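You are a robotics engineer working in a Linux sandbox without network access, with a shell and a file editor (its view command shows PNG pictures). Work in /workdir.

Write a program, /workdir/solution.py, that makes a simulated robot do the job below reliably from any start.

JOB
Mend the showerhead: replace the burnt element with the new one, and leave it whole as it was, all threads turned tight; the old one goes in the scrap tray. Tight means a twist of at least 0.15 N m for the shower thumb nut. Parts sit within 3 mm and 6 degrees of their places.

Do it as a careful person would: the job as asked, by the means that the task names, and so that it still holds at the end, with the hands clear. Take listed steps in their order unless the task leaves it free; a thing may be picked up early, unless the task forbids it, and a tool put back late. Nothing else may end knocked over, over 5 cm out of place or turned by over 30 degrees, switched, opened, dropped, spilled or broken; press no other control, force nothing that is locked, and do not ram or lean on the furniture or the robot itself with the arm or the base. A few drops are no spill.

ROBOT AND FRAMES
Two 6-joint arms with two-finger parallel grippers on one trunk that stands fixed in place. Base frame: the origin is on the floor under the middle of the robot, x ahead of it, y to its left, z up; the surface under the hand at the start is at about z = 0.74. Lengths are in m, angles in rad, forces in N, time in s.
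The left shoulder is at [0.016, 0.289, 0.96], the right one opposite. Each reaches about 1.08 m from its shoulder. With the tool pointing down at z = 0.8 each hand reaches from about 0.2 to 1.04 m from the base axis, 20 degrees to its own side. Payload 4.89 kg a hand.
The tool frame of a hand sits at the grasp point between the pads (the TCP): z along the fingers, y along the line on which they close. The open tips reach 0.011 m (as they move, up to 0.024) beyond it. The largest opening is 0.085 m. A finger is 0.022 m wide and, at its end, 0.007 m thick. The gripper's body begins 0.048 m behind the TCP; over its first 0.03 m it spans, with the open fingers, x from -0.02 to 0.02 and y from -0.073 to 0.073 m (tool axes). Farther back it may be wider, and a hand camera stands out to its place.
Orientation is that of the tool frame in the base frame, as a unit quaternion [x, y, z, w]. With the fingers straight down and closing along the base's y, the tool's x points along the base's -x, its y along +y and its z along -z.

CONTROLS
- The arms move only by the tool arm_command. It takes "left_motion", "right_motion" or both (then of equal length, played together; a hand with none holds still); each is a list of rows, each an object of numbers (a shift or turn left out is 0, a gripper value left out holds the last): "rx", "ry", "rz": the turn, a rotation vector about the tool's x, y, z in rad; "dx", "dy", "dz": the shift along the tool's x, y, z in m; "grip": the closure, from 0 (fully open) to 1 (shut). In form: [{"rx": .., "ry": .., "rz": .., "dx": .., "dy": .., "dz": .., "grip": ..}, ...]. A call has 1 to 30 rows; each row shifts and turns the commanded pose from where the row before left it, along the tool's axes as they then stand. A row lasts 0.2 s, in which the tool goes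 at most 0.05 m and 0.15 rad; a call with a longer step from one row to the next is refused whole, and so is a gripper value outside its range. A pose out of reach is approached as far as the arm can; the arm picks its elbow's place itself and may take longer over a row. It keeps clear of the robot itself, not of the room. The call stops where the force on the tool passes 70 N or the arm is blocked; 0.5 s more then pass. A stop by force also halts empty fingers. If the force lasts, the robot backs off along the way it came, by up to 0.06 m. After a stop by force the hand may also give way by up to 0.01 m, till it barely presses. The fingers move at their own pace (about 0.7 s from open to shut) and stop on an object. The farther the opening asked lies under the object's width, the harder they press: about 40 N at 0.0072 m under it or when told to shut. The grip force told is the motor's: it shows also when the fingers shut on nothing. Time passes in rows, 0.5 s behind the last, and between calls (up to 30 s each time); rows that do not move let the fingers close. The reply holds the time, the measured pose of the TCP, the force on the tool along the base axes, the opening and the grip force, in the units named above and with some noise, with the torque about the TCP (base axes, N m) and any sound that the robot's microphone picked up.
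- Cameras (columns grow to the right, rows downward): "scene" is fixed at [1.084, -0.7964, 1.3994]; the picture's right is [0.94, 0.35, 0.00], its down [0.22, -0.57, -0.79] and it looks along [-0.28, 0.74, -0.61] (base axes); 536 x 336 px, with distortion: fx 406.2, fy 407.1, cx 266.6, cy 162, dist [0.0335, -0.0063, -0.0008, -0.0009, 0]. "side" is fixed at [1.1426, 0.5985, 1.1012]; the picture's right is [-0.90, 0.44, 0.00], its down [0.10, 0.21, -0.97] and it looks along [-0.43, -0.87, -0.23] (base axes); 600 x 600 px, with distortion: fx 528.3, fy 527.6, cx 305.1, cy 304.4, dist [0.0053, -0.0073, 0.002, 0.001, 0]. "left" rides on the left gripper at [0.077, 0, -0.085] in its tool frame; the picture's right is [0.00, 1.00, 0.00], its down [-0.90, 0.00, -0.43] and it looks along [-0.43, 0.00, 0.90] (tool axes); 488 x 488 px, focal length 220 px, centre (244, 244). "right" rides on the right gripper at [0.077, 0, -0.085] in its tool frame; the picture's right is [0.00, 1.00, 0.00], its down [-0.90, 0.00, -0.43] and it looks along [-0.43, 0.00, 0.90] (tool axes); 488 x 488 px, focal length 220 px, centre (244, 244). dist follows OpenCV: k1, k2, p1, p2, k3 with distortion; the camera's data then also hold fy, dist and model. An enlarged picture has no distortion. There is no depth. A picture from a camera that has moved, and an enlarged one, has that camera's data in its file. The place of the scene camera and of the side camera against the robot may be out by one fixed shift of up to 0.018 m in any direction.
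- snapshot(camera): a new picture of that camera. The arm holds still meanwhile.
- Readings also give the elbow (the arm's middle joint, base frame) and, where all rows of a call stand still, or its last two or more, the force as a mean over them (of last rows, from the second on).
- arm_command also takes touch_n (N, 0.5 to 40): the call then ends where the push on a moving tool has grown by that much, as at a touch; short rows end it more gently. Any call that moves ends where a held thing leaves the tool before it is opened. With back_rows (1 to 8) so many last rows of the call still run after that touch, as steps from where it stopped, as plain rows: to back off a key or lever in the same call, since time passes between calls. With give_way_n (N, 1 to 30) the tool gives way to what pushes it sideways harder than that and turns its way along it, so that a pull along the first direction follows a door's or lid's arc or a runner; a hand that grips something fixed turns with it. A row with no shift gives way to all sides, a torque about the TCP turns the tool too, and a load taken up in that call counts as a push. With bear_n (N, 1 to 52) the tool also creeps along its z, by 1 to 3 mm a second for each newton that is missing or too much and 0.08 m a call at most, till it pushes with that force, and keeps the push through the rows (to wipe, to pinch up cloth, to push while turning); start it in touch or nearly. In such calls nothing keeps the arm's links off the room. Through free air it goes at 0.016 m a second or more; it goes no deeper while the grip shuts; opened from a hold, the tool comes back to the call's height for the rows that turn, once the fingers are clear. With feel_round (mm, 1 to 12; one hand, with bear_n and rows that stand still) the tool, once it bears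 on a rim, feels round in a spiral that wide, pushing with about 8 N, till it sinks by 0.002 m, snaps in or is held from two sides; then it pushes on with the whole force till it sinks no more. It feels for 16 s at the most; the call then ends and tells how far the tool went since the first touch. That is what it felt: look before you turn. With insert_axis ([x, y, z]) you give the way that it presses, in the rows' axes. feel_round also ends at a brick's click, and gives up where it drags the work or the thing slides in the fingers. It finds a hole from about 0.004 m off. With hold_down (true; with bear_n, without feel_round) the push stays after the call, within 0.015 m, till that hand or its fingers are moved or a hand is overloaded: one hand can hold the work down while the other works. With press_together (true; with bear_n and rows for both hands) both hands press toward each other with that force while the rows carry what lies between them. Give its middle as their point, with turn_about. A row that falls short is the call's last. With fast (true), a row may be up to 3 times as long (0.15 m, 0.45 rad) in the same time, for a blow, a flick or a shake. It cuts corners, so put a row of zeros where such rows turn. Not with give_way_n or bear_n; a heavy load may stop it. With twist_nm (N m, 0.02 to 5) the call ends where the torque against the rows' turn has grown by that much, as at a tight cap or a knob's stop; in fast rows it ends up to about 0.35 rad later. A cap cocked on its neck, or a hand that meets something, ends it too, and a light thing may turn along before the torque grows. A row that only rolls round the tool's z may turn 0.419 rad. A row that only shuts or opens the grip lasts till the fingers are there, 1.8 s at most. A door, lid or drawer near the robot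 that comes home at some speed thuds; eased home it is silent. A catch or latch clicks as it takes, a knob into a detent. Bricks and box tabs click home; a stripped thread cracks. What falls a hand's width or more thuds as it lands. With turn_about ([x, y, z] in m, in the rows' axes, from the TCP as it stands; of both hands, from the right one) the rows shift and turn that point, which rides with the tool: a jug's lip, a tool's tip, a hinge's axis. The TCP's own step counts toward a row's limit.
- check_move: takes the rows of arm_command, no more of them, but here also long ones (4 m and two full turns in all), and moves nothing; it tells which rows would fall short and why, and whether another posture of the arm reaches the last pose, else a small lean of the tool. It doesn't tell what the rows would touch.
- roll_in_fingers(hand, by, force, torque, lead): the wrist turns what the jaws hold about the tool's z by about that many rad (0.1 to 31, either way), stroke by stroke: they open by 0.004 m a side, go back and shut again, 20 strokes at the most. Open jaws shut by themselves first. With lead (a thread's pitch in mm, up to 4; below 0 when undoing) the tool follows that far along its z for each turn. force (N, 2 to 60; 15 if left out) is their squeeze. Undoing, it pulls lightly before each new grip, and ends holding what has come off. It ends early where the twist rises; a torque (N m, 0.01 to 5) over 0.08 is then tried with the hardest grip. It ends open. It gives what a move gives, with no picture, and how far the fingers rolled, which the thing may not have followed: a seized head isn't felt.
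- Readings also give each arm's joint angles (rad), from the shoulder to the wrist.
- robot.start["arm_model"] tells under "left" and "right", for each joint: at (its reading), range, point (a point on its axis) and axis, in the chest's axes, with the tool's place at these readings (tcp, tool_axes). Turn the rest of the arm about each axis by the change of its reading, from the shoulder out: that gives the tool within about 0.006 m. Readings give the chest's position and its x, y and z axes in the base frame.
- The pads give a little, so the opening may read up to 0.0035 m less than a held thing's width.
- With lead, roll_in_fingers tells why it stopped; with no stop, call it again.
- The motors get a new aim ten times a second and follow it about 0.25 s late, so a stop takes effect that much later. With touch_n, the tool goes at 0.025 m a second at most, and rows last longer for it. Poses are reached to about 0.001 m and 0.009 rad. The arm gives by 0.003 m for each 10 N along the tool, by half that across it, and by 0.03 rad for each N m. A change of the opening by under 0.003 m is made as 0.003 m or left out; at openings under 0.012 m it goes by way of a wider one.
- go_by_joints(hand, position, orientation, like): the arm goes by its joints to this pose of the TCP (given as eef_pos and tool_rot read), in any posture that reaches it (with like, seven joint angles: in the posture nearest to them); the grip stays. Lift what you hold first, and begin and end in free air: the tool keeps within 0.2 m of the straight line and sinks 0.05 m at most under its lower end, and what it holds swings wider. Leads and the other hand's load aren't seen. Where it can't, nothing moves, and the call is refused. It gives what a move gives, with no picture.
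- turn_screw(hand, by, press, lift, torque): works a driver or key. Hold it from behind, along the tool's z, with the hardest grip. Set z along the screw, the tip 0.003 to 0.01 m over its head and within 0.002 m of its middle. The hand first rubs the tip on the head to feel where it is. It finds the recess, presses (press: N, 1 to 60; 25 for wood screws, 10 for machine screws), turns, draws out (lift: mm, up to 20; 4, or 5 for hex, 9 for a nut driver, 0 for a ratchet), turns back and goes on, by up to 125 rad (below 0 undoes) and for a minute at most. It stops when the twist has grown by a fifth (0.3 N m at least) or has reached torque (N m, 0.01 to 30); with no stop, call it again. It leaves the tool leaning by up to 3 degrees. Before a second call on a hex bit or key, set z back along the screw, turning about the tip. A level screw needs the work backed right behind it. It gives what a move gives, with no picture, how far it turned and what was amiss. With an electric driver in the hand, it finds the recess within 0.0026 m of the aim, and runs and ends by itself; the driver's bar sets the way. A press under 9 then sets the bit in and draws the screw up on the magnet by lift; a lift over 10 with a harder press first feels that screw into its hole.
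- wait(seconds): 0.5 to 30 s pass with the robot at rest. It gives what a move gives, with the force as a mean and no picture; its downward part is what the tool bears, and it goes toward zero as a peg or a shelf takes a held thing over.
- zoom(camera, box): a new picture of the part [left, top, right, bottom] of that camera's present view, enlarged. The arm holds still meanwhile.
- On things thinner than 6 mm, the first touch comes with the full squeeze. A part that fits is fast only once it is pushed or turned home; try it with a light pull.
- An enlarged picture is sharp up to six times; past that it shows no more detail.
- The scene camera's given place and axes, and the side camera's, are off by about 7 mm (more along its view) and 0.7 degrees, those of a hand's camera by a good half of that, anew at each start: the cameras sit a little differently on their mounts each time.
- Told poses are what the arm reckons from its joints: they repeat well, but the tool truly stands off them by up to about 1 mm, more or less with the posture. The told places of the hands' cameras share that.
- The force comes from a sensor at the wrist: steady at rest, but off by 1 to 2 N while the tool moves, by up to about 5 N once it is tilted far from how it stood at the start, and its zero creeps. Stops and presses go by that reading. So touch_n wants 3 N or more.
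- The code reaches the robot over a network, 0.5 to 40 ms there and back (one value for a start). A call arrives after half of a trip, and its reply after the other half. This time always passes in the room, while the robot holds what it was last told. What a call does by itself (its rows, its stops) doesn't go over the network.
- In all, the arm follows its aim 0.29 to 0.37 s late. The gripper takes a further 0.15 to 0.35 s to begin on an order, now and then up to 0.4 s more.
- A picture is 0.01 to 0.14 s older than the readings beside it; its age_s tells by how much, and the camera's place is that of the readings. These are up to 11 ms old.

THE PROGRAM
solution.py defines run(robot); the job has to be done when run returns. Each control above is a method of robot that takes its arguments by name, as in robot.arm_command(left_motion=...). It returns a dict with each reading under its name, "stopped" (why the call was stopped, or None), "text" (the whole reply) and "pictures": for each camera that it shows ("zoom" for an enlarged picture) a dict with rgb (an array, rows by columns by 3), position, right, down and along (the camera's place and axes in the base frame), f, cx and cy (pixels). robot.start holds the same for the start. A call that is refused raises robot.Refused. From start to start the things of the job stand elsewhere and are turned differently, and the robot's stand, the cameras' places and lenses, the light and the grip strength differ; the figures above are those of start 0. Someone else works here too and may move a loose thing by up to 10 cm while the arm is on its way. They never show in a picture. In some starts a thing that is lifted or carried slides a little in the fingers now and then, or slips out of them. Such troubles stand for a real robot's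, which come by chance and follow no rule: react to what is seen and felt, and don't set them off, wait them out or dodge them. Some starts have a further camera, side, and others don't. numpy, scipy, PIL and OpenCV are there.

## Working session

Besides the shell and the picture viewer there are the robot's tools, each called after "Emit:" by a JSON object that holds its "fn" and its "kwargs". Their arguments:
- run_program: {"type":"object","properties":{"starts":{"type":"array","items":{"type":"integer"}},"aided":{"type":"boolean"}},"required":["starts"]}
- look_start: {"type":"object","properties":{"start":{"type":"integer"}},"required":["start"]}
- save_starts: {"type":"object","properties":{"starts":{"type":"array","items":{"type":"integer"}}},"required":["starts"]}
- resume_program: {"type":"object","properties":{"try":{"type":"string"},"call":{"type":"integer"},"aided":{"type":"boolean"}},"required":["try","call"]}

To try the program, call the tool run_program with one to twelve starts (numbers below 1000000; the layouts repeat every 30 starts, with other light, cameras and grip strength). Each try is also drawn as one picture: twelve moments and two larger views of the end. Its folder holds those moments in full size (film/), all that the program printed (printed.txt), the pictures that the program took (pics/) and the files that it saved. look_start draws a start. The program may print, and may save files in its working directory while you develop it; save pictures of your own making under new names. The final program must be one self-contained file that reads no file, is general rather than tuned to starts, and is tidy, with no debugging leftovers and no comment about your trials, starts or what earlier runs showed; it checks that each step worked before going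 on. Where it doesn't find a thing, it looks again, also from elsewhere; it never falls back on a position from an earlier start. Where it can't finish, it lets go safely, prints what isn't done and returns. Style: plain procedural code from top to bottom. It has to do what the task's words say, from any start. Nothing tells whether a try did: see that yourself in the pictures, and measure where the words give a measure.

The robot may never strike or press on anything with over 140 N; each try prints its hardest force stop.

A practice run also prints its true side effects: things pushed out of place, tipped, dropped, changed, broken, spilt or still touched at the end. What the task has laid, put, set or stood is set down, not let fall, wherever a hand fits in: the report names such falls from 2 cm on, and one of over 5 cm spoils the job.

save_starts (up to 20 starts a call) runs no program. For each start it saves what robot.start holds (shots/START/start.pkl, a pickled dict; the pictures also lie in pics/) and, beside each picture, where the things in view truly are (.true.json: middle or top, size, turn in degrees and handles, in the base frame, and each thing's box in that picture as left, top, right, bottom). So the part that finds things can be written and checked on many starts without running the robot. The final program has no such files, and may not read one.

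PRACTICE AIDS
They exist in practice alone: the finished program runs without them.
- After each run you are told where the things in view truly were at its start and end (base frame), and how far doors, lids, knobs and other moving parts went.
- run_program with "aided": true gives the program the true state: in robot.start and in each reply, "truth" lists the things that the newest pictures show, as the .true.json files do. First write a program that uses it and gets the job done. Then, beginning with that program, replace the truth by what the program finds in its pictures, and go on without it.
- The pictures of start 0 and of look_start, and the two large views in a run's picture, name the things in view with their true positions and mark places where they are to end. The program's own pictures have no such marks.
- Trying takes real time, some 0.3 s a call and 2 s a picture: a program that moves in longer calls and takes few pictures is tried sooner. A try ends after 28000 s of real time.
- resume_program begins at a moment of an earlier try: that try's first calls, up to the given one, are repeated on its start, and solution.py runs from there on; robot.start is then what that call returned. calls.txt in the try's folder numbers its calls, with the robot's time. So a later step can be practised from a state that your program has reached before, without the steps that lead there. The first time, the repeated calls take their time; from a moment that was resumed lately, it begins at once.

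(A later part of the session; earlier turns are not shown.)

```bash
cd /workdir; ls; wc -l src/*; cat dev/build.sh; cat src/a_head.py
```

```text
__pycache__
dev
m.png
m2.png
mont.py
pics
runs
shots
solution.py
src
start0
  147 src/a_head.py
  287 src/b_see.py
   71 src/c_top.py
  160 src/d_move.py
  209 src/e_find.py
  248 src/f_hand.py
  212 src/g_steps.py
 1334 total
#!/bin/bash
# build.sh [dev] [extra.py]: src/*.py (+ logging wrapper) -> solution.py
cd /workdir; cat src/*.py > solution.py
if [ "$1" = dev ]; then cat dev/wrap.py >> solution.py; shift; for f in "$@"; do cat $f >> solution.py; done; fi
python3 -m py_compile solution.py && wc -l solution.py
"""Mend the showerhead: take it apart, swap the element, build it up again, scrap the old one.

From the bottom, the rod in the body carries: element, heating chamber, water spreader, spray
rose, sealing washer and thumb nut.  The right hand does the repair; it presses on the nut while
turning it, which keeps the body from turning along.  The left hand takes the burnt element to
the scrap tray if that is too far for the right one.  Lengths are in m and angles in rad.
"""
import cv2
import numpy as np
from scipy.optimize import least_squares
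from scipy.spatial.transform import Rotation


class Trouble(Exception):
    """A step went wrong; it may be tried again."""


# ---------------------------------------------------------------- the kit and the robot

def ring(radius, z, count=60, x=0.0, lobes=0.0):
    """Points and tangents of a level circle; lobes is the depth of twelve grip flutes."""
    a = np.arange(count) * 2 * np.pi / count
    r, slope = radius + lobes * np.cos(12 * a), -12 * lobes * np.sin(12 * a)
    c, s = np.cos(a), np.sin(a)
    tangents = np.c_[slope * c - r * s, slope * s + r * c, 0 * a]
    return np.c_[x + r * c, r * s, z + 0 * a, tangents / np.linalg.norm(tangents, axis=1, keepdims=True)]


def rectangle(half_x, half_y, z):
    """Points and tangents of a level rectangle."""
    rows = []
    for side in (-1, 1):
        rows += [(x, side * half_y, z, 1, 0, 0) for x in np.arange(0.0006 - half_x, half_x, 0.0008)]
        rows += [(side * half_x, y, z, 0, 1, 0) for y in np.arange(0.0006 - half_y, half_y, 0.0008)]
    return np.array(rows)


# A shape stands on its origin, its foot.  seat: the height of that over the board when fitted.
# width: its size between the pads.  tips: how far over its foot the finger tips take it.
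# play: how far it may tilt and still slide down the rod.  drop: how far it slides by itself.
# rings: edges that look the same however it is turned.  keys: edges that repeat every `period`.
# sides: edges that help when it has fallen over.  mark: radius and height of a pattern on one end.
# solid: cylinders (radius, bottom, top) that hide what is behind them.
ELEMENT = dict(
    radius=0.023, height=0.033, seat=0.030, width=0.023, tips=0.016, play=0.05, period=np.pi,
    rings=np.r_[ring(0.009, 0.033), ring(0.0040, 0.033, 30)],
    keys=np.r_[rectangle(0.022, 0.0075, 0.005), ring(0.0034, 0.005, 24, 0.017), ring(0.0034, 0.005, 24, -0.017)],
    sides=np.r_[rectangle(0.022, 0.0075, 0.0), rectangle(0.022, 0.0075, 0.005)][::4],
    solid=[(0.012, 0.005, 0.029), (0.009, 0.029, 0.033)])
SHAPES = {
    'new element': ELEMENT,
    'burnt element': ELEMENT,
    'chamber': dict(
        radius=0.0285, height=0.040, seat=0.030, width=0.057, tips=0.024, play=0.06, mark=(0.004, 0.040),
        rings=np.r_[ring(0.0281, 0.040, 90), ring(0.0285, 0.0, 90), ring(0.004, 0.040, 30)],
        solid=[(0.0285, 0.0, 0.040)]),
    'spreader': dict(
        radius=0.024, height=0.008, seat=0.070, width=0.047, tips=0.0015, play=0.1, mark=(0.0175, 0.008),
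        rings=np.r_[ring(0.024, 0.008, 90), ring(0.024, 0.0, 90), ring(0.0041, 0.008, 30)],
        solid=[(0.024, 0.0, 0.008)]),
    'rose': dict(
        radius=0.058, height=0.064, seat=0.034, width=0.028, tips=0.0525, play=0.04,
        rings=np.r_[ring(0.058, 0.0, 90), ring(0.048, 0.051, 90), ring(0.014, 0.064, 40), ring(0.004, 0.064, 20)],
        solid=[(0.058, 0.0, 0.012), (0.052, 0.012, 0.03), (0.048, 0.03, 0.051), (0.014, 0.051, 0.064)]),
    'washer': dict(
        radius=0.0115, height=0.005, seat=0.098, width=0.023, tips=0.001, play=0.25, drop=0.011,
        rings=np.r_[ring(0.0115, 0.005), ring(0.0115, 0.0), ring(0.0042, 0.005, 30)],
        solid=[(0.0115, 0.0, 0.005)]),
    'nut': dict(
        radius=0.015, height=0.016, seat=0.103, width=0.030, tips=0.002, play=0.11, mark=(0.0035, 0.0),
        period=np.pi / 6,
        rings=np.r_[ring(0.0138, 0.0147), ring(0.0142, 0.0013)],
        keys=np.r_[ring(0.0138, 0.0147, 144, lobes=0.0006), ring(0.0142, 0.0013, 144, lobes=0.0006)],
        sides=np.array([(x, y, z, 0, 0, 1) for x, y in ring(0.014, 0.0, 30)[:, :2] for z in (0.004, 0.007, 0.01)]),
        solid=[(0.0137, 0.001, 0.0146)]),
    'body': dict(
        radius=0.058, height=0.1087, seat=0.0, period=np.pi,
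        rings=np.r_[ring(0.0582, 0.040, 120), ring(0.0542, 0.040, 120), ring(0.002, 0.1087, 24)],
        keys=np.r_[ring(0.0018, 0.041, 16, 0.017), ring(0.0018, 0.041, 16, -0.017)],
        solid=[]),
}
COVERS = ['chamber', 'spreader', 'rose', 'washer', 'nut']          # what sits over the element
HOLE_RINGS = ((0.021, 16), (0.028, 24), (0.035, 24), (0.042, 32))  # the rose's spray holes
HOLES = np.concatenate([ring(r, 0.051, n)[:, :3] for r, n in HOLE_RINGS])
TRAY_SIZE, TRAY_FLOOR, TRAY_RIM = (0.09, 0.11), 0.004, 0.022
THREAD, LEAD = 0.005, 0.001 / (2 * np.pi)     # the length of the nut's thread, and its advance per rad
TIGHT = 0.26                                  # N m, with a margin over the 0.15 that is asked
PUSH = 9.0                                    # N on the nut; its friction keeps the body from turning
BOARD_LEVEL = 0.748                           # roughly; it is measured by touch

BASES = {'left': np.array([0.06, 0.42]), 'right': np.array([0.06, -0.42])}
RESTS = {'left': [0.5, 0.45, 1.12, 0.0, 0.0], 'right': [0.5, -0.45, 1.12, 0.0, 0.0]}
REACH = 0.875                                 # from an arm's base, with the tool pointing down
SIDEWAYS = -np.pi / 2                         # the working yaw; it keeps the camera off the leaflet
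SWING = 2.8                                   # how far the wrist rolls either way from its middle
LEANS = (-0.55, 1.3)                          # how far the tool leans near the board; the camera is low at the first
GIVE = 0.0005                                 # how far the aim must sink for each newton of push
LOOKOUTS = ((0.76, -0.15), (0.76, -0.4), (0.7, 0.0))     # from where the right camera sees the board
UP = np.array([0.0, 0.0, 1.0])

# How far a fit may stray from its first guess: three shifts and three turns.
STANDING = np.array([0.02, 0.02, 1e-5, 1e-5, 1e-5, 0.3])
IN_HAND = np.array([0.005, 0.005, 0.003, 0.1, 0.1, 0.3])
LOOSELY = np.array([0.02, 0.02, 0.004, 0.02, 0.02, 0.3])


def spin(yaw):
    return Rotation.from_euler('z', yaw).as_matrix()


def yaw_of(axes):
    return np.arctan2(axes[1, 0], axes[0, 0])


def wrapped(angle, period):
    return (angle + period / 2) % period - period / 2


def middle_of(name, foot, axes):
    return foot + axes[:, 2] * SHAPES[name]['height'] / 2


def depth_of(name, axes):
    """How far a part so turned reaches below its middle."""
    shape = SHAPES[name]
    return shape['solid'][0][0] * np.hypot(*axes[:2, 2]) + shape['height'] / 2 * abs(axes[2, 2])


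def span_from(hand, place):
    return np.linalg.norm(place[..., :2] - BASES[hand], axis=-1)


def middle_yaw(hand, place):
    """The tool's yaw at which the wrist is in the middle of its range when the hand is over a place."""
    x, y = place[:2] - BASES[hand]
    return np.arctan2(y, x) + np.arcsin(0.134 / np.hypot(x, y)) * np.sign(BASES[hand][1])


def in_reach(name, place, margin=0.0):
    """Whether the hands that have to take a part can do so at this place."""
    hands = BASES if name == 'burnt element' else ['right']
    return np.all([span_from(hand, place) < REACH - margin for hand in hands], 0)


def tip_reach(gap):
    """How far the finger tips stand beyond the TCP at this opening."""
    return np.sqrt(0.057 ** 2 - (gap / 2 - 0.005) ** 2) - 0.0325
```

```bash
cd /workdir; cat src/b_see.py src/c_top.py
```

```text
# ---------------------------------------------------------------- measuring in a picture

def make_view(picture, fix, blockers=()):
    """A picture with its camera's corrected place; blockers tell which points lie in the hand."""
    axes = np.stack([picture[k] for k in ('right', 'down', 'along')], 1)
    return dict(picture=picture, rgb=picture['rgb'].astype(np.float32), blockers=list(blockers),
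                eye=picture['position'] + axes @ fix[:3], axes=axes @ Rotation.from_rotvec(fix[3:]).as_matrix(),
                f=picture['f'], centre=np.array([picture['cx'], picture['cy']]))


def project(view, points):
    local = (points - view['eye']) @ view['axes']
    return local[..., :2] / np.maximum(local[..., 2:], 1e-3) * view['f'] + view['centre']


def sample(image, pixels):
    """The image at a two-dimensional array of pixel places; zero outside it."""
    return cv2.remap(image, pixels.astype(np.float32), None, cv2.INTER_LINEAR)


def solid_blocker(name, foot, axes, margin):
    def inside(points):
        local = (points - foot) @ axes
        r, z = np.hypot(local[..., 0], local[..., 1]), local[..., 2]
        hit = np.zeros(r.shape, bool)
        for radius, bottom, top in SHAPES[name]['solid']:
            hit |= (r < radius + margin) & (z > bottom - margin) & (z < top + margin)
        return hit
    return inside


def finger_blocker(tcp, tool, gap):
    def inside(points):
        x, y, z = np.moveaxis(np.abs((points - tcp) @ tool + [0, 0, 1]), -1, 0)
        outer = gap / 2 + np.where(z < 1.008, 0.04, 0.011)
        return (x < 0.014) & (y > gap / 2 - 0.001) & (y < outer) & (z < 1.001 + tip_reach(gap))
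    return inside


def visible_edges(view, name, edges, foot, axes):
    """Those edges of a shape that the camera can see, with their normals in the picture."""
    points = edges[:, :3] @ axes.T + foot
    pixels = project(view, points)
    tangents = project(view, points + 0.0002 * edges[:, 3:] @ axes.T) - pixels
    lengths = np.linalg.norm(tangents, axis=1) + 1e-9
    normals = tangents[:, ::-1] * [1, -1] / lengths[:, None]
    sight = points[:, None] + (view['eye'] - points)[:, None] * np.linspace(0.006, 0.8, 70)[:, None]
    seen = ((pixels > 5) & (pixels < np.array(view['rgb'].shape[1::-1]) - 6)).all(1) & (lengths > lengths.max() / 2)
    for inside in view['blockers'] + [solid_blocker(name, foot, axes, -0.0003)]:
        seen &= ~inside(sight).any(1)
    return edges[seen, :3], normals[seen]


def edge_strength(view, pixels, normals):
    """How steeply the picture changes across and along these normals at these pixel places."""
    if 'slopes' not in view:
        image = cv2.GaussianBlur(np.log(view['rgb'] + 30), (0, 0), 1.8)
        gy, gx = np.gradient(image, axis=(0, 1))
        view['slopes'] = np.stack([(gx * gx).mean(2), (gx * gy).mean(2), (gy * gy).mean(2)], -1)
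    xx, xy, yy = np.moveaxis(sample(view['slopes'], pixels), -1, 0)
    nx, ny = normals[..., 0], normals[..., 1]
    across = np.maximum(xx * nx * nx + 2 * xy * nx * ny + yy * ny * ny, 0)
    return np.sqrt(across), np.sqrt(np.maximum(xx + yy - across, 0))


def edge_score(view, pixels, normals):
    """For each row of pixel places, how well the picture has edges there with these normals."""
    across, along = edge_strength(view, pixels, normals)
    return ((across - 1.5 * along) / (np.hypot(across, along) + 0.02)).mean(-1)


def moved(foot, axes, change):
    return foot + change[:3], Rotation.from_rotvec(change[3:]).as_matrix() @ axes


def robust(misses):
    """Misses in pixels, with the large ones softened, weighted like a dozen independent ones."""
    return np.sign(misses) * np.sqrt(np.log1p((misses / 0.8) ** 2) * 12 / max(len(misses), 12))


def refine(view, name, edges, foot, axes, slack):
    """Pull a shape onto the nearest edges.  Gives its pose and the share of its edges that were met."""
    image = cv2.GaussianBlur(np.log(view['rgb'] + 30), (0, 0), 0.9)
    change = np.zeros(6)
    for width in (4.0, 3.0, 2.0):
        pose = moved(foot, axes, change)
        points, normals = visible_edges(view, name, edges, *pose)
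        if len(points) < 20:
            return foot, axes, 0.0
        pixels = project(view, points @ pose[1].T + pose[0])
        steps = np.arange(-2 * width, 2 * width + 0.1, 0.25)
        line = sample(image, pixels[:, None] + normals[:, None] * steps[:, None])
        slope = np.linalg.norm(line[:, 4:] - line[:, :-4], axis=2)
        peak = np.where((slope[:, 1:-1] >= slope[:, :-2]) & (slope[:, 1:-1] >= slope[:, 2:]), slope[:, 1:-1], 0)
        best = (np.sqrt(peak) * np.exp(-(steps[3:-3] / width) ** 2 / 2)).argmax(1)
        target = pixels + normals * steps[3:-3][best, None]
        strong = peak[np.arange(len(best)), best] > 0.025

        def misses(change):
            place, turn = moved(foot, axes, change)
            return ((project(view, points @ turn.T + place) - target) * normals).sum(1)

        change = least_squares(lambda x: np.r_[robust(misses(x)[strong]), x / slack], change,
                               x_scale=slack, max_nfev=12).x
    across, along = edge_strength(view, target[None], normals)
    near = np.abs(misses(change)) < 0.0004 * view['f'] / np.linalg.norm(foot - view['eye'])
    return (*moved(foot, axes, change), np.mean(strong & near & (across > 2.5 * along)))


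def best_turn(view, name, foot, axes):
    """The turn about its own axis at which a shape's keys meet the picture best."""
    shape, found = SHAPES[name], [(-1.0, 0.0)]
    for yaw in np.arange(-shape['period'] / 2, shape['period'] / 2, 0.035):
        turn = axes @ spin(yaw)
        points, normals = visible_edges(view, name, shape['keys'], foot, turn)
        if len(points) >= 12:
            found.append((edge_score(view, project(view, points @ turn.T + foot)[None], normals)[0], yaw))
    return axes @ spin(max(found)[1])


def best_shifts(view, name, edges, foot, axes, span, count):
    """The level shifts of up to span at which these edges meet the picture best."""
    points, normals = visible_edges(view, name, edges, foot, axes)
    if len(points) < 20:
        return []
    steps = np.arange(-span, span, max(2 * np.linalg.norm(foot - view['eye']) / view['f'], span / 45))
    shifts = np.stack(np.meshgrid(steps, steps, [0.0]), -1).reshape(-1, 3)
    score = edge_score(view, project(view, points @ axes.T + foot + shifts[:, None]), normals)
    grid = score.reshape(len(steps), -1).astype(np.float32)
    peaks = np.flatnonzero(grid == cv2.dilate(grid, np.ones((5, 5))))
    return shifts[peaks[np.argsort(-score[peaks])[:count]]]


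def fit_outline(view, name, foot, axes, span, slack):
    """Pose of a shape near the given one, and the share of its edges that the picture confirms."""
    shape, found = SHAPES[name], [(foot, axes, 0.0)]
    for lift in np.unique((np.arange(-3, 3.1, 1.5) * slack[2]).round(3)):
        for shift in best_shifts(view, name, shape['rings'], foot + lift * UP, axes, span, 3):
            place, turn, share = refine(view, name, shape['rings'], foot + lift * UP + shift, axes, slack)
            if 'keys' in shape:
                turn = best_turn(view, name, place, turn)
                edges = shape['keys'] if name == 'nut' else np.r_[shape['rings'], shape['keys']]
                place, turn, share = refine(view, name, edges, place, turn, slack)
            found.append((place, turn, share - 0.06 * (lift != 0)))
    return max(found, key=lambda fit: fit[2])


def outline(view, name, foot, axes):
    """The visible edges of a part in any pose, with the lines along which its sides turn away."""
    shape, (x, y, _) = SHAPES[name], (view['eye'] - foot) @ axes
    edges = [shape['rings'][::2], shape.get('sides', np.zeros((0, 6)))]
    for radius, bottom, top in shape['solid']:
        for side in (-1, 1) if np.hypot(x, y) > 1.2 * radius else ():
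            a = np.arctan2(y, x) + side * np.arccos(radius / np.hypot(x, y))
            edges.append([(radius * np.cos(a), radius * np.sin(a), z, 0, 0, 1)
                          for z in np.arange(bottom, top, shape['radius'] / 12)])
    return visible_edges(view, name, np.concatenate(edges), foot, axes)


def shrunk(view, scale):
    small = dict(view, rgb=cv2.resize(view['rgb'], None, fx=scale, fy=scale, interpolation=cv2.INTER_AREA),
                 f=view['f'] * scale, centre=(view['centre'] + 0.5) * scale - 0.5)
    small.pop('slopes', None)
    return small


def best_pose(views, name, middle, axes, shifts, turns=np.zeros((1, 3))):
    """Of these changes to a part's pose, the one that suits the views best: its score, middle and axes."""
    half, score = SHAPES[name]['height'] / 2 * UP, 0.0
    turned = Rotation.from_rotvec(turns).as_matrix() @ axes
    for view in views:
        points, normals = outline(view, name, middle - axes @ half, axes)
        if len(points) >= 15:
            places = (points - half) @ turned.transpose(0, 2, 1) + (middle + shifts)[:, None]
            score = score + edge_score(view, project(view, places), normals) / len(views)
    best = np.argmax(score)
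    return np.max(score), middle + shifts[best], turned[best % len(turns)]


def fit_anyhow(views, name, place, span):
    """Foot, axes and score of a part that lies in any way at a place, or on something there.

    The first view, from above, gives guesses; the others tell their heights and choose among them."""
    shape, eye = SHAPES[name], views[0]['eye']
    pixel = shape['radius'] / 24
    views = [shrunk(view, min(np.linalg.norm(view['eye'] - place - 0.03 * UP) / view['f'] / pixel, 1.0)) for view in views]
    steps = np.arange(-span, span, 2 * pixel)
    level_shifts = np.stack(np.meshgrid(steps, steps, [0.0]), -1).reshape(-1, 3)
    guesses = []
    for tilt in np.arange(0, 1.6, np.pi / 16):
        count = 32 if shape is ELEMENT else int(32 * np.sin(tilt)) + 1
        for heading in np.linspace(0, 2 * np.pi, count, endpoint=False):
            axes = Rotation.from_euler('ZX', [heading, tilt]).as_matrix()
            for lift in (0.0, 0.04, 0.08):
                middle = place + (eye - place) * (lift + depth_of(name, axes)) / (eye - place)[2]
                _, middle, _ = best_pose(views[:1], name, middle, axes, level_shifts)
                rises = np.arange(-0.02 if lift else -0.01, 0.03, 3 * pixel)[:, None]
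                guesses.append(best_pose(views, name, middle, axes, rises * (eye - middle) / (eye - middle)[2]))
    chance = np.random.default_rng(0)
    for count, size in ((24, 1.5), (16, 1.5), (12, 1.0), (8, 0.7), (4, 0.5), (4, 0.3), (2, 0.2)):
        shifts, turns = chance.normal(0, size, (2, 500, 3)) * (np.arange(500) > 0)[:, None]
        guesses = [best_pose(views, name, middle, axes, shifts * pixel * [1, 1, 2], turns * 0.06)
                   for _, middle, axes in sorted(guesses, key=lambda guess: -guess[0])[:count]]
    score, middle, axes = max(guesses, key=lambda guess: guess[0])
    return middle - axes[:, 2] * shape['height'] / 2, axes, score


def mark_strength(view, name, foot, axes):
    """How squarely the camera faces a part's marked end, and how much pattern it sees at the mark."""
    radius, z = SHAPES[name]['mark']
    points = np.array([ring(radius + off, z, 96)[:, :3] for off in (-0.0007, 0.0, 0.0007)]) @ axes.T + foot
    sight = view['eye'] - points.mean((0, 1))
    view = shrunk(view, min(np.linalg.norm(sight) / view['f'] / 0.00025, 1.0))
    shade = np.log(view['rgb'] + 30)
    pattern = np.abs(cv2.GaussianBlur(shade, (0, 0), 1.0) - cv2.GaussianBlur(shade, (0, 0), 4.0)).mean(2)
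    return sight @ axes[:, 2] / np.linalg.norm(sight) * (1 if z else -1), sample(pattern, project(view, points)).mean()


def right_way_round(views, name, foot, axes):
    """Of the two poses that give a part the same outline, the one that agrees with its mark."""
    poses = [(foot, axes), (foot + axes[:, 2] * SHAPES[name]['height'], axes * [1, -1, -1])]
    if 'mark' not in SHAPES[name]:
        return poses[0]
    _, strength, k = max((*mark_strength(view, name, *poses[k]), k) for view in views for k in (0, 1))
    return poses[k if strength > 0.035 else 1 - k]


def dark_dots(view):
    grey = cv2.GaussianBlur(view['rgb'].mean(2), (0, 0), 0.7)
    ground = cv2.morphologyEx(grey, cv2.MORPH_CLOSE, cv2.getStructuringElement(cv2.MORPH_ELLIPSE, (17, 17)))
    dark = 1 - grey / (ground + 1)
    _, _, boxes, middles = cv2.connectedComponentsWithStats(((dark > 0.25) & (ground > 40)).astype(np.uint8))
    w, h, area = boxes[:, 2:].T
    return middles[(area >= 6) & (area <= 170) & (np.maximum(w, h) < 1.8 * np.minimum(w, h)) & (area > 0.6 * w * h)]


def fit_rose(view, name, foot, axes, span, slack):
    """Pose of the rose from its spray holes, the share of them found, and the pairs (hole, pixel)."""
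    dots = dark_dots(view)
    if len(dots) < 20:
        return foot, axes, 0.0, None
    steps = np.arange(-span, span, 0.0008)
    shifts = np.stack(np.meshgrid(steps, steps), -1).reshape(-1, 2)
    eye = (view['eye'] - foot) @ axes - HOLES[0, 2] * UP
    rays = np.c_[(dots - view['centre']) / view['f'], np.ones(len(dots))] @ view['axes'].T @ axes
    best = (-1.0, None)
    for lift in np.unique((np.arange(-3, 3.1, 0.5) * slack[2]).round(3)):
        flat = eye[:2] + rays[:, :2] * (lift - eye[2]) / rays[:, 2:]
        middles = shifts + (eye[:2] - shifts) * lift / eye[2]
        radii = np.linalg.norm(flat - middles[:, None], axis=2)
        off = np.abs(radii[..., None] - [r for r, _ in HOLE_RINGS]).min(2)
        votes = np.exp(-(off / 0.0007) ** 2).sum(1)
        if votes.max() > best[0]:
            best = (votes.max(), foot + axes @ np.r_[middles[votes.argmax()], lift])

    def pairs(place, turn, within):
        gaps = np.linalg.norm(project(view, HOLES @ turn.T + place)[:, None] - dots, axis=2)
        near = gaps.min(1) < within * view['f'] / np.linalg.norm(place - view['eye'])
        return HOLES[near], dots[gaps.argmin(1)[near]], near.sum() - 0.02 * gaps.min(1)[near].sum()

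    foot = best[1]
    axes = max((axes @ spin(yaw) for yaw in np.arange(-np.pi / 8, np.pi / 8, 0.015)),
               key=lambda turn: pairs(foot, turn, 0.0015)[2])
    change = np.zeros(6)
    for within in (0.0025, 0.0015, 0.0006):
        holes, pixels, _ = pairs(*moved(foot, axes, change), within)

        def misses(change):
            place, turn = moved(foot, axes, change)
            return np.r_[3 * robust((project(view, holes @ turn.T + place) - pixels).ravel()), change / slack]

        change = least_squares(misses, change, x_scale=slack).x
    return (*moved(foot, axes, change), len(holes) / len(HOLES), (holes, pixels))


def camera_fix(sightings, foot, axes):
    """The hand camera's error on its mount, from pictures of the resting rose at several wrist angles."""
    def misses(x):
        turn, place = spin(x[8]) @ axes, foot + [x[6], x[7], 0]
        off = [(project(make_view(picture, x[:6]), holes @ turn.T + place) - pixels).ravel()
               for picture, holes, pixels in sightings]
        return np.concatenate(off + [x[:3] / 0.008, x[3:6] / 0.012])

    result = least_squares(misses, np.zeros(9), x_scale=1e-3)
    return result.x[:6], foot + [*result.x[6:8], 0], np.sqrt(np.mean(result.fun ** 2))


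# ---------------------------------------------------------------- the board, seen from above

CELL = 0.002
GRID = np.stack(np.meshgrid(np.arange(0.5, 1.1, CELL), np.arange(-0.8, 0.5, CELL), indexing='ij'), -1)


def disc(radius):
    return cv2.getStructuringElement(cv2.MORPH_ELLIPSE, (2 * round(radius / CELL) + 1,) * 2)


def patches(mask, least):
    """The connected parts of a mask that cover at least that area, the largest first."""
    count, labels, boxes, _ = cv2.connectedComponentsWithStats(mask.astype(np.uint8), connectivity=4)
    order = sorted(range(1, count), key=lambda k: -boxes[k, 4])
    return [labels == k for k in order if boxes[k, 4] * CELL ** 2 >= least]


def hull_of(mask):
    mask = mask.astype(np.uint8)
    return cv2.fillConvexPoly(0 * mask, cv2.convexHull(cv2.findNonZero(mask)), 1)


def around(place, radius):
    return np.linalg.norm(GRID - place[:2], axis=2) < radius


def top_view(view, level):
    """The picture laid onto a level: its colours, and what of it the fingers leave in sight."""
    pixels = project(view, np.dstack([GRID, np.full(GRID.shape[:2], level)]))
    shade = np.log(sample(cv2.GaussianBlur(view['rgb'], (0, 0), 0.7), pixels) + 12)
    return shade, ((pixels > 3) & (pixels < view['centre'] * [1.98, 1.15])).all(2)


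def read_board(view, level):
    """Masks of the bare wood and of the things that lie on it."""
    shade, seen = top_view(view, level)
    tint = shade - shade.mean(2, keepdims=True)
    wood = np.median(tint[seen & (tint[..., 0] - tint[..., 2] > 0.2)], 0)
    gx, gy = np.gradient(cv2.GaussianBlur(shade, (0, 0), 0.8), axis=(0, 1))
    edges = np.sqrt((gx ** 2 + gy ** 2).mean(2))
    plain = seen & (np.linalg.norm(tint - wood, axis=2) < 0.6 * np.linalg.norm(wood)) & (edges < 0.06)
    plain = cv2.morphologyEx(plain.astype(np.uint8), cv2.MORPH_OPEN, disc(0.004))
    pieces = patches(plain, 0.003)
    if not pieces:
        raise Trouble('the repair board is not in view')
    board = hull_of(pieces[0])
    things = cv2.morphologyEx(board & ~np.any(pieces, 0), cv2.MORPH_OPEN, disc(0.008))
    return (board > 0) & (things == 0), things > 0


def read_changes(view, before, level):
    """Mask of what is new since an earlier picture from the same place; shadows do not count."""
    shade, seen = top_view(view, level)
    change = shade - top_view(before, level)[0]
    change -= np.median(change[seen], 0)
    new = seen & ((change.std(2) > 0.09) | (change.mean(2) > 0.3))
    return cv2.morphologyEx(new.astype(np.uint8), cv2.MORPH_CLOSE, disc(0.004)) > 0


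def read_tray(view, level):
    """The middle of the red scrap tray, or None, and whether something lies in it."""
    shade, seen = top_view(view, level + TRAY_RIM)
    red = seen & (shade[..., 0] - shade[..., 1] - 2 * np.maximum(shade[..., 1] - shade[..., 2], 0) > 0.3)
    for patch in patches(cv2.morphologyEx(red.astype(np.uint8), cv2.MORPH_CLOSE, disc(0.004)), 0.003):
        border = cv2.convexHull(GRID[patch].astype(np.float32))
        middle, size, _ = cv2.minAreaRect(border)
        if np.abs(np.sort(size) - TRAY_SIZE).max() < 0.015 and cv2.contourArea(border) > 0.88 * np.prod(size):
            return np.r_[middle, level], cv2.erode(hull_of(patch) & ~patch, disc(0.006)).any()
    return None, False
```

```bash
cd /workdir; cat src/d_move.py src/e_find.py
```

```text
# ---------------------------------------------------------------- moving
# An aim is x, y, z, yaw and lean of a TCP; with no lean its fingers point straight down.

def call(job, control, **arguments):
    try:
        job['now'].update(getattr(job['robot'], control)(**arguments))
    except job['robot'].Refused as refusal:
        raise Trouble(f'{control} was refused: {refusal}')
    return job['now']


def tool_axes(aim):
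    return spin(aim[3]) @ np.diag([-1.0, 1.0, -1.0]) @ Rotation.from_euler('y', aim[4]).as_matrix()


def pose(job, hand):
    now = job['now']
    return np.array(now[hand + '_eef_pos']), Rotation.from_quat(now[hand + '_tool_rot']).as_matrix()


def gap_of(job, hand):
    return job['now'][hand + '_finger_gap']


def measured_aim(job, hand):
    tcp, tool = pose(job, hand)
    middle = middle_yaw(hand, tcp)
    return np.r_[tcp, middle + wrapped(yaw_of(-tool) - middle, 2 * np.pi), np.arcsin(tool[2, 0])]


def shifted(aim, x=0.0, y=0.0, z=0.0, yaw=0.0):
    return aim + [x, y, z, yaw, 0.0]


def plan_rows(start, legs, step, roll):
    """Rows along legs, each an aim or a finger opening, and the aim after each row."""
    rows, aims = [], [start]
    for leg in legs:
        if np.isscalar(leg):
            rows.append({'grip': float(np.clip(1 - leg / 0.085, 0, 1))})
            aims.append(aims[-1])
            continue
        way = leg - aims[-1]
        turn_step = roll if leg[4] == aims[-1][4] == 0 and np.linalg.norm(way[:3]) < 0.0015 else 0.14
        count = int(np.ceil(max(np.linalg.norm(way[:3]) / step, np.linalg.norm(way[3:]) / turn_step, 1)))
        for aim in np.linspace(aims[-1], leg, count + 1)[1:]:
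            tool = tool_axes(aims[-1])
            row = np.r_[tool.T @ (aim - aims[-1])[:3], Rotation.from_matrix(tool.T @ tool_axes(aim)).as_rotvec()]
            rows.append(dict(zip(('dx', 'dy', 'dz', 'rx', 'ry', 'rz'), row.round(7).tolist())))
            aims.append(aim)
    return rows, aims


def check_hold(job, hand):
    held = job['held']
    if not held or held['hand'] != hand:
        return
    slack = gap_of(job, hand) - SHAPES[held['name']]['width']
    if not -0.010 < slack < 0.002 or 'left the tool' in (job['now']['stopped'] or ''):
        job['held'] = None
        raise Trouble(f"the {held['name']} is not between the fingers")


def move(job, hand, *legs, step=0.04, roll=0.4, **guard):
    """Go along the legs.  With a guard (touch_n or twist_nm), tells whether that ended the move."""
    rows, aims = plan_rows(job['aim'][hand], legs, step, roll)
    for first in range(0, len(rows), 30):
        stopped = call(job, 'arm_command', **{hand + '_motion': rows[first:first + 30]}, **guard)['stopped']
        path = aims[first:first + 31]
        job['aim'][hand] = path[-1]
        if stopped:
            here = measured_aim(job, hand)
            line = np.linspace(path[:-1], path[1:], 50).reshape(-1, 5)
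            job['aim'][hand] = line[np.linalg.norm((line - here) * [1, 1, 1, 0.1, 0.1], axis=1).argmin()]
            job['aim'][hand][2] = here[2]
        check_hold(job, hand)
        if stopped and not guard:
            raise Trouble(f'the {hand} hand was {stopped}')
        if stopped:
            return True
    return False


def settle(job, hand, aim):
    """Make a short move that ends exactly at the aim, whatever went before."""
    call(job, 'go_by_joints', hand=hand, position=aim[:3].tolist(), like=job['now'][hand + '_joint angles'],
         orientation=Rotation.from_matrix(tool_axes(aim)).as_quat().tolist())
    job['aim'][hand] = aim
    check_hold(job, hand)


def lower(job, hand, z, step=0.003):
    """Go down to z, or to where a touch is felt twice.  Gives the height reached."""
    goal, touch = np.r_[job['aim'][hand][:2], z, job['aim'][hand][3:]], np.inf
    while move(job, hand, goal, step=step, touch_n=5) and pose(job, hand)[0][2] < touch - 0.0007:
        touch = pose(job, hand)[0][2]
    return pose(job, hand)[0][2]


def push_of(job, hand):
    return job['now'][hand + '_contact_force'][2]


def press(job, force):
    """Let the right hand bear down with that force on what it grips."""
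    for _ in range(4):
        missing = force - (push_of(job, 'right') - job['held']['idle_push'])
        if abs(missing) < 2:
            return
        move(job, 'right', shifted(job['aim']['right'], z=-GIVE * min(missing, 10)), step=0.003)


def clear_height(job, lean=0.0):
    """The TCP height at which the fingers, or what they hold, pass over the showerhead."""
    held, below = job['held'], 0.031
    if held:
        middle = middle_of(held['name'], held['foot'], held['axes'])
        below = max(middle[2] + depth_of(held['name'], held['axes']), below)
    return job['level'] + 0.124 + below + 0.05 * abs(np.sin(lean))


def upright(aim):
    """The aim with no lean that has the wrist over the same place."""
    return np.r_[aim[:2] - 0.17 * tool_axes(aim)[:2, 2], aim[2:4], 0.0]


def rise(job, hand, step=0.04):
    """Go up to the clear height and let the tool hang straight."""
    aim = job['aim'][hand]
    if aim[2] < clear_height(job, aim[4]) - 0.001:
        move(job, hand, shifted(aim, z=clear_height(job, aim[4]) - aim[2]), step=step)
    if abs(aim[4]) > 0.02:
        move(job, hand, upright(job['aim'][hand]))


def rest(job, hand):
    """Take the hand up and back over the leaflet, out of the way."""
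    home = np.array(RESTS[hand])
    if not np.allclose(job['aim'][hand], home):
        rise(job, hand)
        x, y = job['aim'][hand][:2]
        move(job, hand, np.r_[min(x, 0.68), y, home[2:]], home)


def travel(job, hand, place, yaw=SIDEWAYS, z=0.0, lean=0.0):
    """Bring the TCP over a place, at the clear height or at a greater z, by a way that is free."""
    rest(job, 'left' if hand == 'right' else 'right')
    rise(job, hand)
    goal = np.r_[place[:2], max(z, clear_height(job, lean)), yaw, lean]
    legs = [upright(goal), goal] if lean else [goal]
    if job['aim'][hand][0] < 0.6:
        legs.insert(0, np.r_[0.68, goal[1], RESTS[hand][2:]])
    if np.abs(goal - job['aim'][hand]).max() > 0.01:
        move(job, hand, *legs)
    if (np.abs(measured_aim(job, hand) - goal) > [0.02, 0.02, 0.02, 0.1, 0.1]).any():
        job['aim'][hand] = measured_aim(job, hand)
        raise Trouble(f'the {hand} hand does not reach that far')
    settle(job, hand, goal)


# ---------------------------------------------------------------- finding things

def picture_view(job, hand, picture):
    """The view of a hand's camera, whose place is reckoned from the TCP so that the two agree."""
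    tcp, tool = pose(job, hand)
    picture = dict(picture, position=tcp + tool @ job['cameras'][hand]['eye'])
    return make_view(picture, job['fix'][hand], [finger_blocker(tcp, tool, gap_of(job, hand))])


def look_round(job, hand):
    return picture_view(job, hand, call(job, 'snapshot', camera=hand)['pictures'][hand])


def look_at(job, hand, point, radius):
    """An enlarged view of what lies within radius of a point."""
    tcp, tool = pose(job, hand)
    camera = job['cameras'][hand]
    local = ((point - tcp) @ tool - camera['eye']) @ camera['axes']
    size = 2 * camera['centre']
    half = np.clip(camera['f'] * radius / local[2], size[0] / 12, size[0] / 2)
    middle = np.clip(camera['centre'] + camera['f'] * local[:2] / local[2], half, size - half)
    box = np.r_[middle - half, middle + half].round().astype(int).tolist()
    return picture_view(job, hand, call(job, 'zoom', camera=hand, box=box)['pictures']['zoom'])


def colour_fits(view, name, foot, axes):
    """Tell apart loose parts that have like outlines, by the colour of their tops."""
    top = ring(0.0068, SHAPES[name]['height'] - 0.001, 24)[:, :3] @ axes.T + foot
    red, green, _ = np.median(sample(view['rgb'], project(view, top)[None])[0], 0)
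    bright = green > 1.3 * np.median(view['rgb'][..., 1])
    return {'washer': red > 1.6 * green, 'new element': bright, 'burnt element': not bright}.get(name, True)


def measure(job, hand, name, foot, axes, span, slack):
    """Look at a part that is within span of the given pose.  Gives its foot and axes, or None."""
    view = look_at(job, hand, middle_of(name, foot, axes), 1.25 * SHAPES[name]['radius'] + span + 0.006)
    foot, axes, share = (fit_rose if name == 'rose' else fit_outline)(view, name, foot, axes, span, slack)[:3]
    if share < 0.45:
        return None
    if foot[2] > job['level'] + 0.01:
        return foot, axes
    return right_way_round([view], name, foot, axes) if colour_fits(view, name, foot, axes) else None


def survey(job, lookout=LOOKOUTS[0]):
    """Look down on the whole board, and note what is bare of it and where the tray is.  Gives the view."""
    travel(job, 'right', lookout, yaw=0.0, z=job['level'] + 0.41)
    view = look_round(job, 'right')
    job['bare'], job['things'] = read_board(view, job['level'])
    job['first views'].setdefault(lookout, view)
    tray = read_tray(view, job['level'])[0]
    if tray is not None:
        job['tray'] = tray
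    return view


def outline_on_board(view, name, foot, level):
    """Mask of the board that a standing part covers or hides."""
    shape, mask = SHAPES[name], np.zeros(GRID.shape[:2], bool)
    for radius, bottom, top in shape['solid'] + [(shape['radius'], 0.0, 0.04 if name == 'body' else 0.005)]:
        for z in foot[2] + np.linspace(bottom, top, 4):
            scale = (view['eye'][2] - level) / (view['eye'][2] - z)
            middle = view['eye'][:2] + (foot[:2] - view['eye'][:2]) * scale
            mask |= around(middle, radius * scale + 0.007)
    return mask


def candidates(job, name, lookout):
    """Places of the things on the board, or new beside it, that could be this part, the likeliest first."""
    view = survey(job, lookout)
    known = np.zeros(GRID.shape[:2], bool) if job['tray'] is None else around(job['tray'], 0.06)
    for other, foot in job['places'].items():
        if other != name and not (name == 'body' and other in job['fitted']):
            known |= outline_on_board(view, other, foot, job['level'])
    near_known = cv2.dilate(known.astype(np.uint8), disc(0.004)) > 0
    shape, found, places = SHAPES[name], [], []
    for mask in (job['things'], read_changes(view, job['first views'][lookout], job['level'])):
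        for patch in patches(cv2.morphologyEx((mask & ~known).astype(np.uint8), cv2.MORPH_OPEN, disc(0.006)), 0.0003):
            middle = np.r_[GRID[patch].mean(0), job['level']]
            middle += (view['eye'] - middle) * [1, 1, 0] * shape['height'] / 2 / (view['eye'][2] - job['level'])
            misfit = abs(np.log(np.sqrt(patch.sum() / np.pi) * CELL / (shape['radius'] + 0.006)))
            if misfit < 0.8 and middle[0] > 0.58:
                found.append((misfit + 0.5 * near_known[patch].any(), middle))
    for _, middle in sorted(found, key=lambda pair: pair[0]):
        if all(np.linalg.norm(middle - place) > 0.02 for place in places):
            places.append(middle)
    return places[:4]


def search(job, name, inspect):
    """Inspect the last known place of a thing, then likely places seen from several viewpoints."""
    found = name in job['places'] and inspect(job['places'][name], 0.012)
    for lookout in LOOKOUTS:
        for place in [] if found else candidates(job, name, lookout):
            found = found or inspect(place, 0.035)
    return found


def hover(job, place, z=0.0):
    """Bring the right hand over a place, or as near to that as it may go."""
    base = BASES['right']
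    x, y = base + (place[:2] - base) * min(REACH / span_from('right', place), 1.0)
    travel(job, 'right', (max(x, 0.64), y), z=z)


def seat_of(job, name):
    return job['places']['body'] + UP * SHAPES[name]['seat']


def measure_body(job, place, span):
    """Find the rod by the rose's holes or by the body's rim.  Gives the body's foot and axes, or None."""
    for mark in ('rose', 'body') if 'rose' in job['fitted'] else ('body', 'rose'):
        foot = np.r_[place[:2], job['level'] + SHAPES[mark]['seat']]
        found = measure(job, 'right', mark, foot, np.eye(3), span, STANDING if job['calibrated'] else LOOSELY)
        if found:
            job['places']['body'] = np.r_[found[0][:2], job['level']]
            job['places'].update({name: seat_of(job, name) for name in job['fitted']})
            return job['places']['body'], found[1]
    return None


def look_for_body(job):
    def inspect(place, span):
        hover(job, place)
        return measure_body(job, place, span)
    return search(job, 'body', inspect)


def find_body(job):
    found = look_for_body(job)
    if not found:
        raise Trouble('the showerhead was not found')
    return found


def find_on_rod(job, name):
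    """Gives the foot and axes of a part if it sits on its seat as the topmost one, else None."""
    found = look_for_body(job) and measure(job, 'right', name, seat_of(job, name), np.eye(3), 0.004, STANDING)
    if found:
        job['fitted'] = [other for other in job['fitted'] if other != name] + [name]
        job['places'][name] = found[0]
    return found


def inspect_anyhow(job, name, place, span):
    """Look at a place from above and from three sides.  Gives foot, axes and score of a part that lies there."""
    others = [solid_blocker(other, foot, np.eye(3), 0.001) for other, foot in job['places'].items()
              if other != name and np.linalg.norm((foot - place)[:2]) < 0.1]
    views = []
    move(job, 'right', 0.085)
    for x, y in ((0, 0), (0.12, 0), (0, 0.12), (-0.12, 0)):
        hover(job, place + [x, y - 0.077, 0], job['level'] + 0.21)
        views.append(look_at(job, 'right', place + 0.05 * UP, SHAPES[name]['radius'] + span + 0.03))
        views[-1]['blockers'] += others
    foot, axes, score = fit_anyhow(views, name, place, span)
    return (*right_way_round(views, name, foot, axes), score * colour_fits(views[0], name, foot, axes))


def find_fallen(job, name):
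    """Look for a part that has fallen over, or onto or beside something.  Gives its foot and axes."""
    fits = [inspect_anyhow(job, name, job['places']['body'], max(0.065 - SHAPES[name]['radius'], 0.025))]
    for lookout in LOOKOUTS:
        for place in candidates(job, name, lookout) if fits[-1][2] < 0.38 else []:
            if fits[-1][2] < 0.38:
                fits.append(inspect_anyhow(job, name, place, 0.025))
        foot, axes, score = max(fits, key=lambda fit: fit[2])
        if score > 0.2:
            return foot, axes
    raise Trouble(f'the {name} was not found')


def find_loose(job, name):
    """Find a part that is off the rod, wherever it has got to.  Gives its foot and axes."""
    def inspect(place, span):
        hover(job, place)
        return measure(job, 'right', name, np.r_[place[:2], job['level']], np.eye(3), span, STANDING)
    foot, axes = search(job, name, inspect) or find_fallen(job, name)
    job['places'][name] = foot
    return foot, axes


def find_tray(job):
    for lookout in LOOKOUTS[::-1]:
        if job['tray'] is None:
            survey(job, lookout)
    if job['tray'] is None:
        raise Trouble('the scrap tray was not found')


def free_spot(job, name):
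    """A place on the board for this part that leaves room for those still to come off the rod."""
    survey(job)
    bare = job['bare'].copy()
    from_rod = np.linalg.norm(GRID - job['places']['body'][:2], axis=2)
    board = hull_of(bare)
    from_edge = cv2.distanceTransform(board, cv2.DIST_L2, 5) * CELL
    for part in sorted(set(job['fitted'] + [name]), key=lambda part: (-SHAPES[part]['radius'], part)):
        radius = max(SHAPES[part]['radius'], SHAPES[part]['width'] / 2 + 0.012)
        from_things = cv2.distanceTransform((bare | (board == 0)).astype(np.uint8), cv2.DIST_L2, 5) * CELL
        room = np.min([from_things - radius, 2 * (from_edge - radius), from_rod - 0.085 - radius], 0)
        stretch = np.maximum(span_from('right', GRID) - (REACH - 0.09), 0)
        merit = np.where(in_reach(part, GRID, 0.02), np.minimum(room, 0.045) - 0.03 * from_rod - 0.2 * stretch, -1)
        best = np.unravel_index(merit.argmax(), merit.shape)
        if part == name and room[best] > 0.005:
            return np.r_[GRID[best], job['level']]
        bare &= ~around(GRID[best], radius)
    raise Trouble(f'there is no room on the board for the {name}')
```

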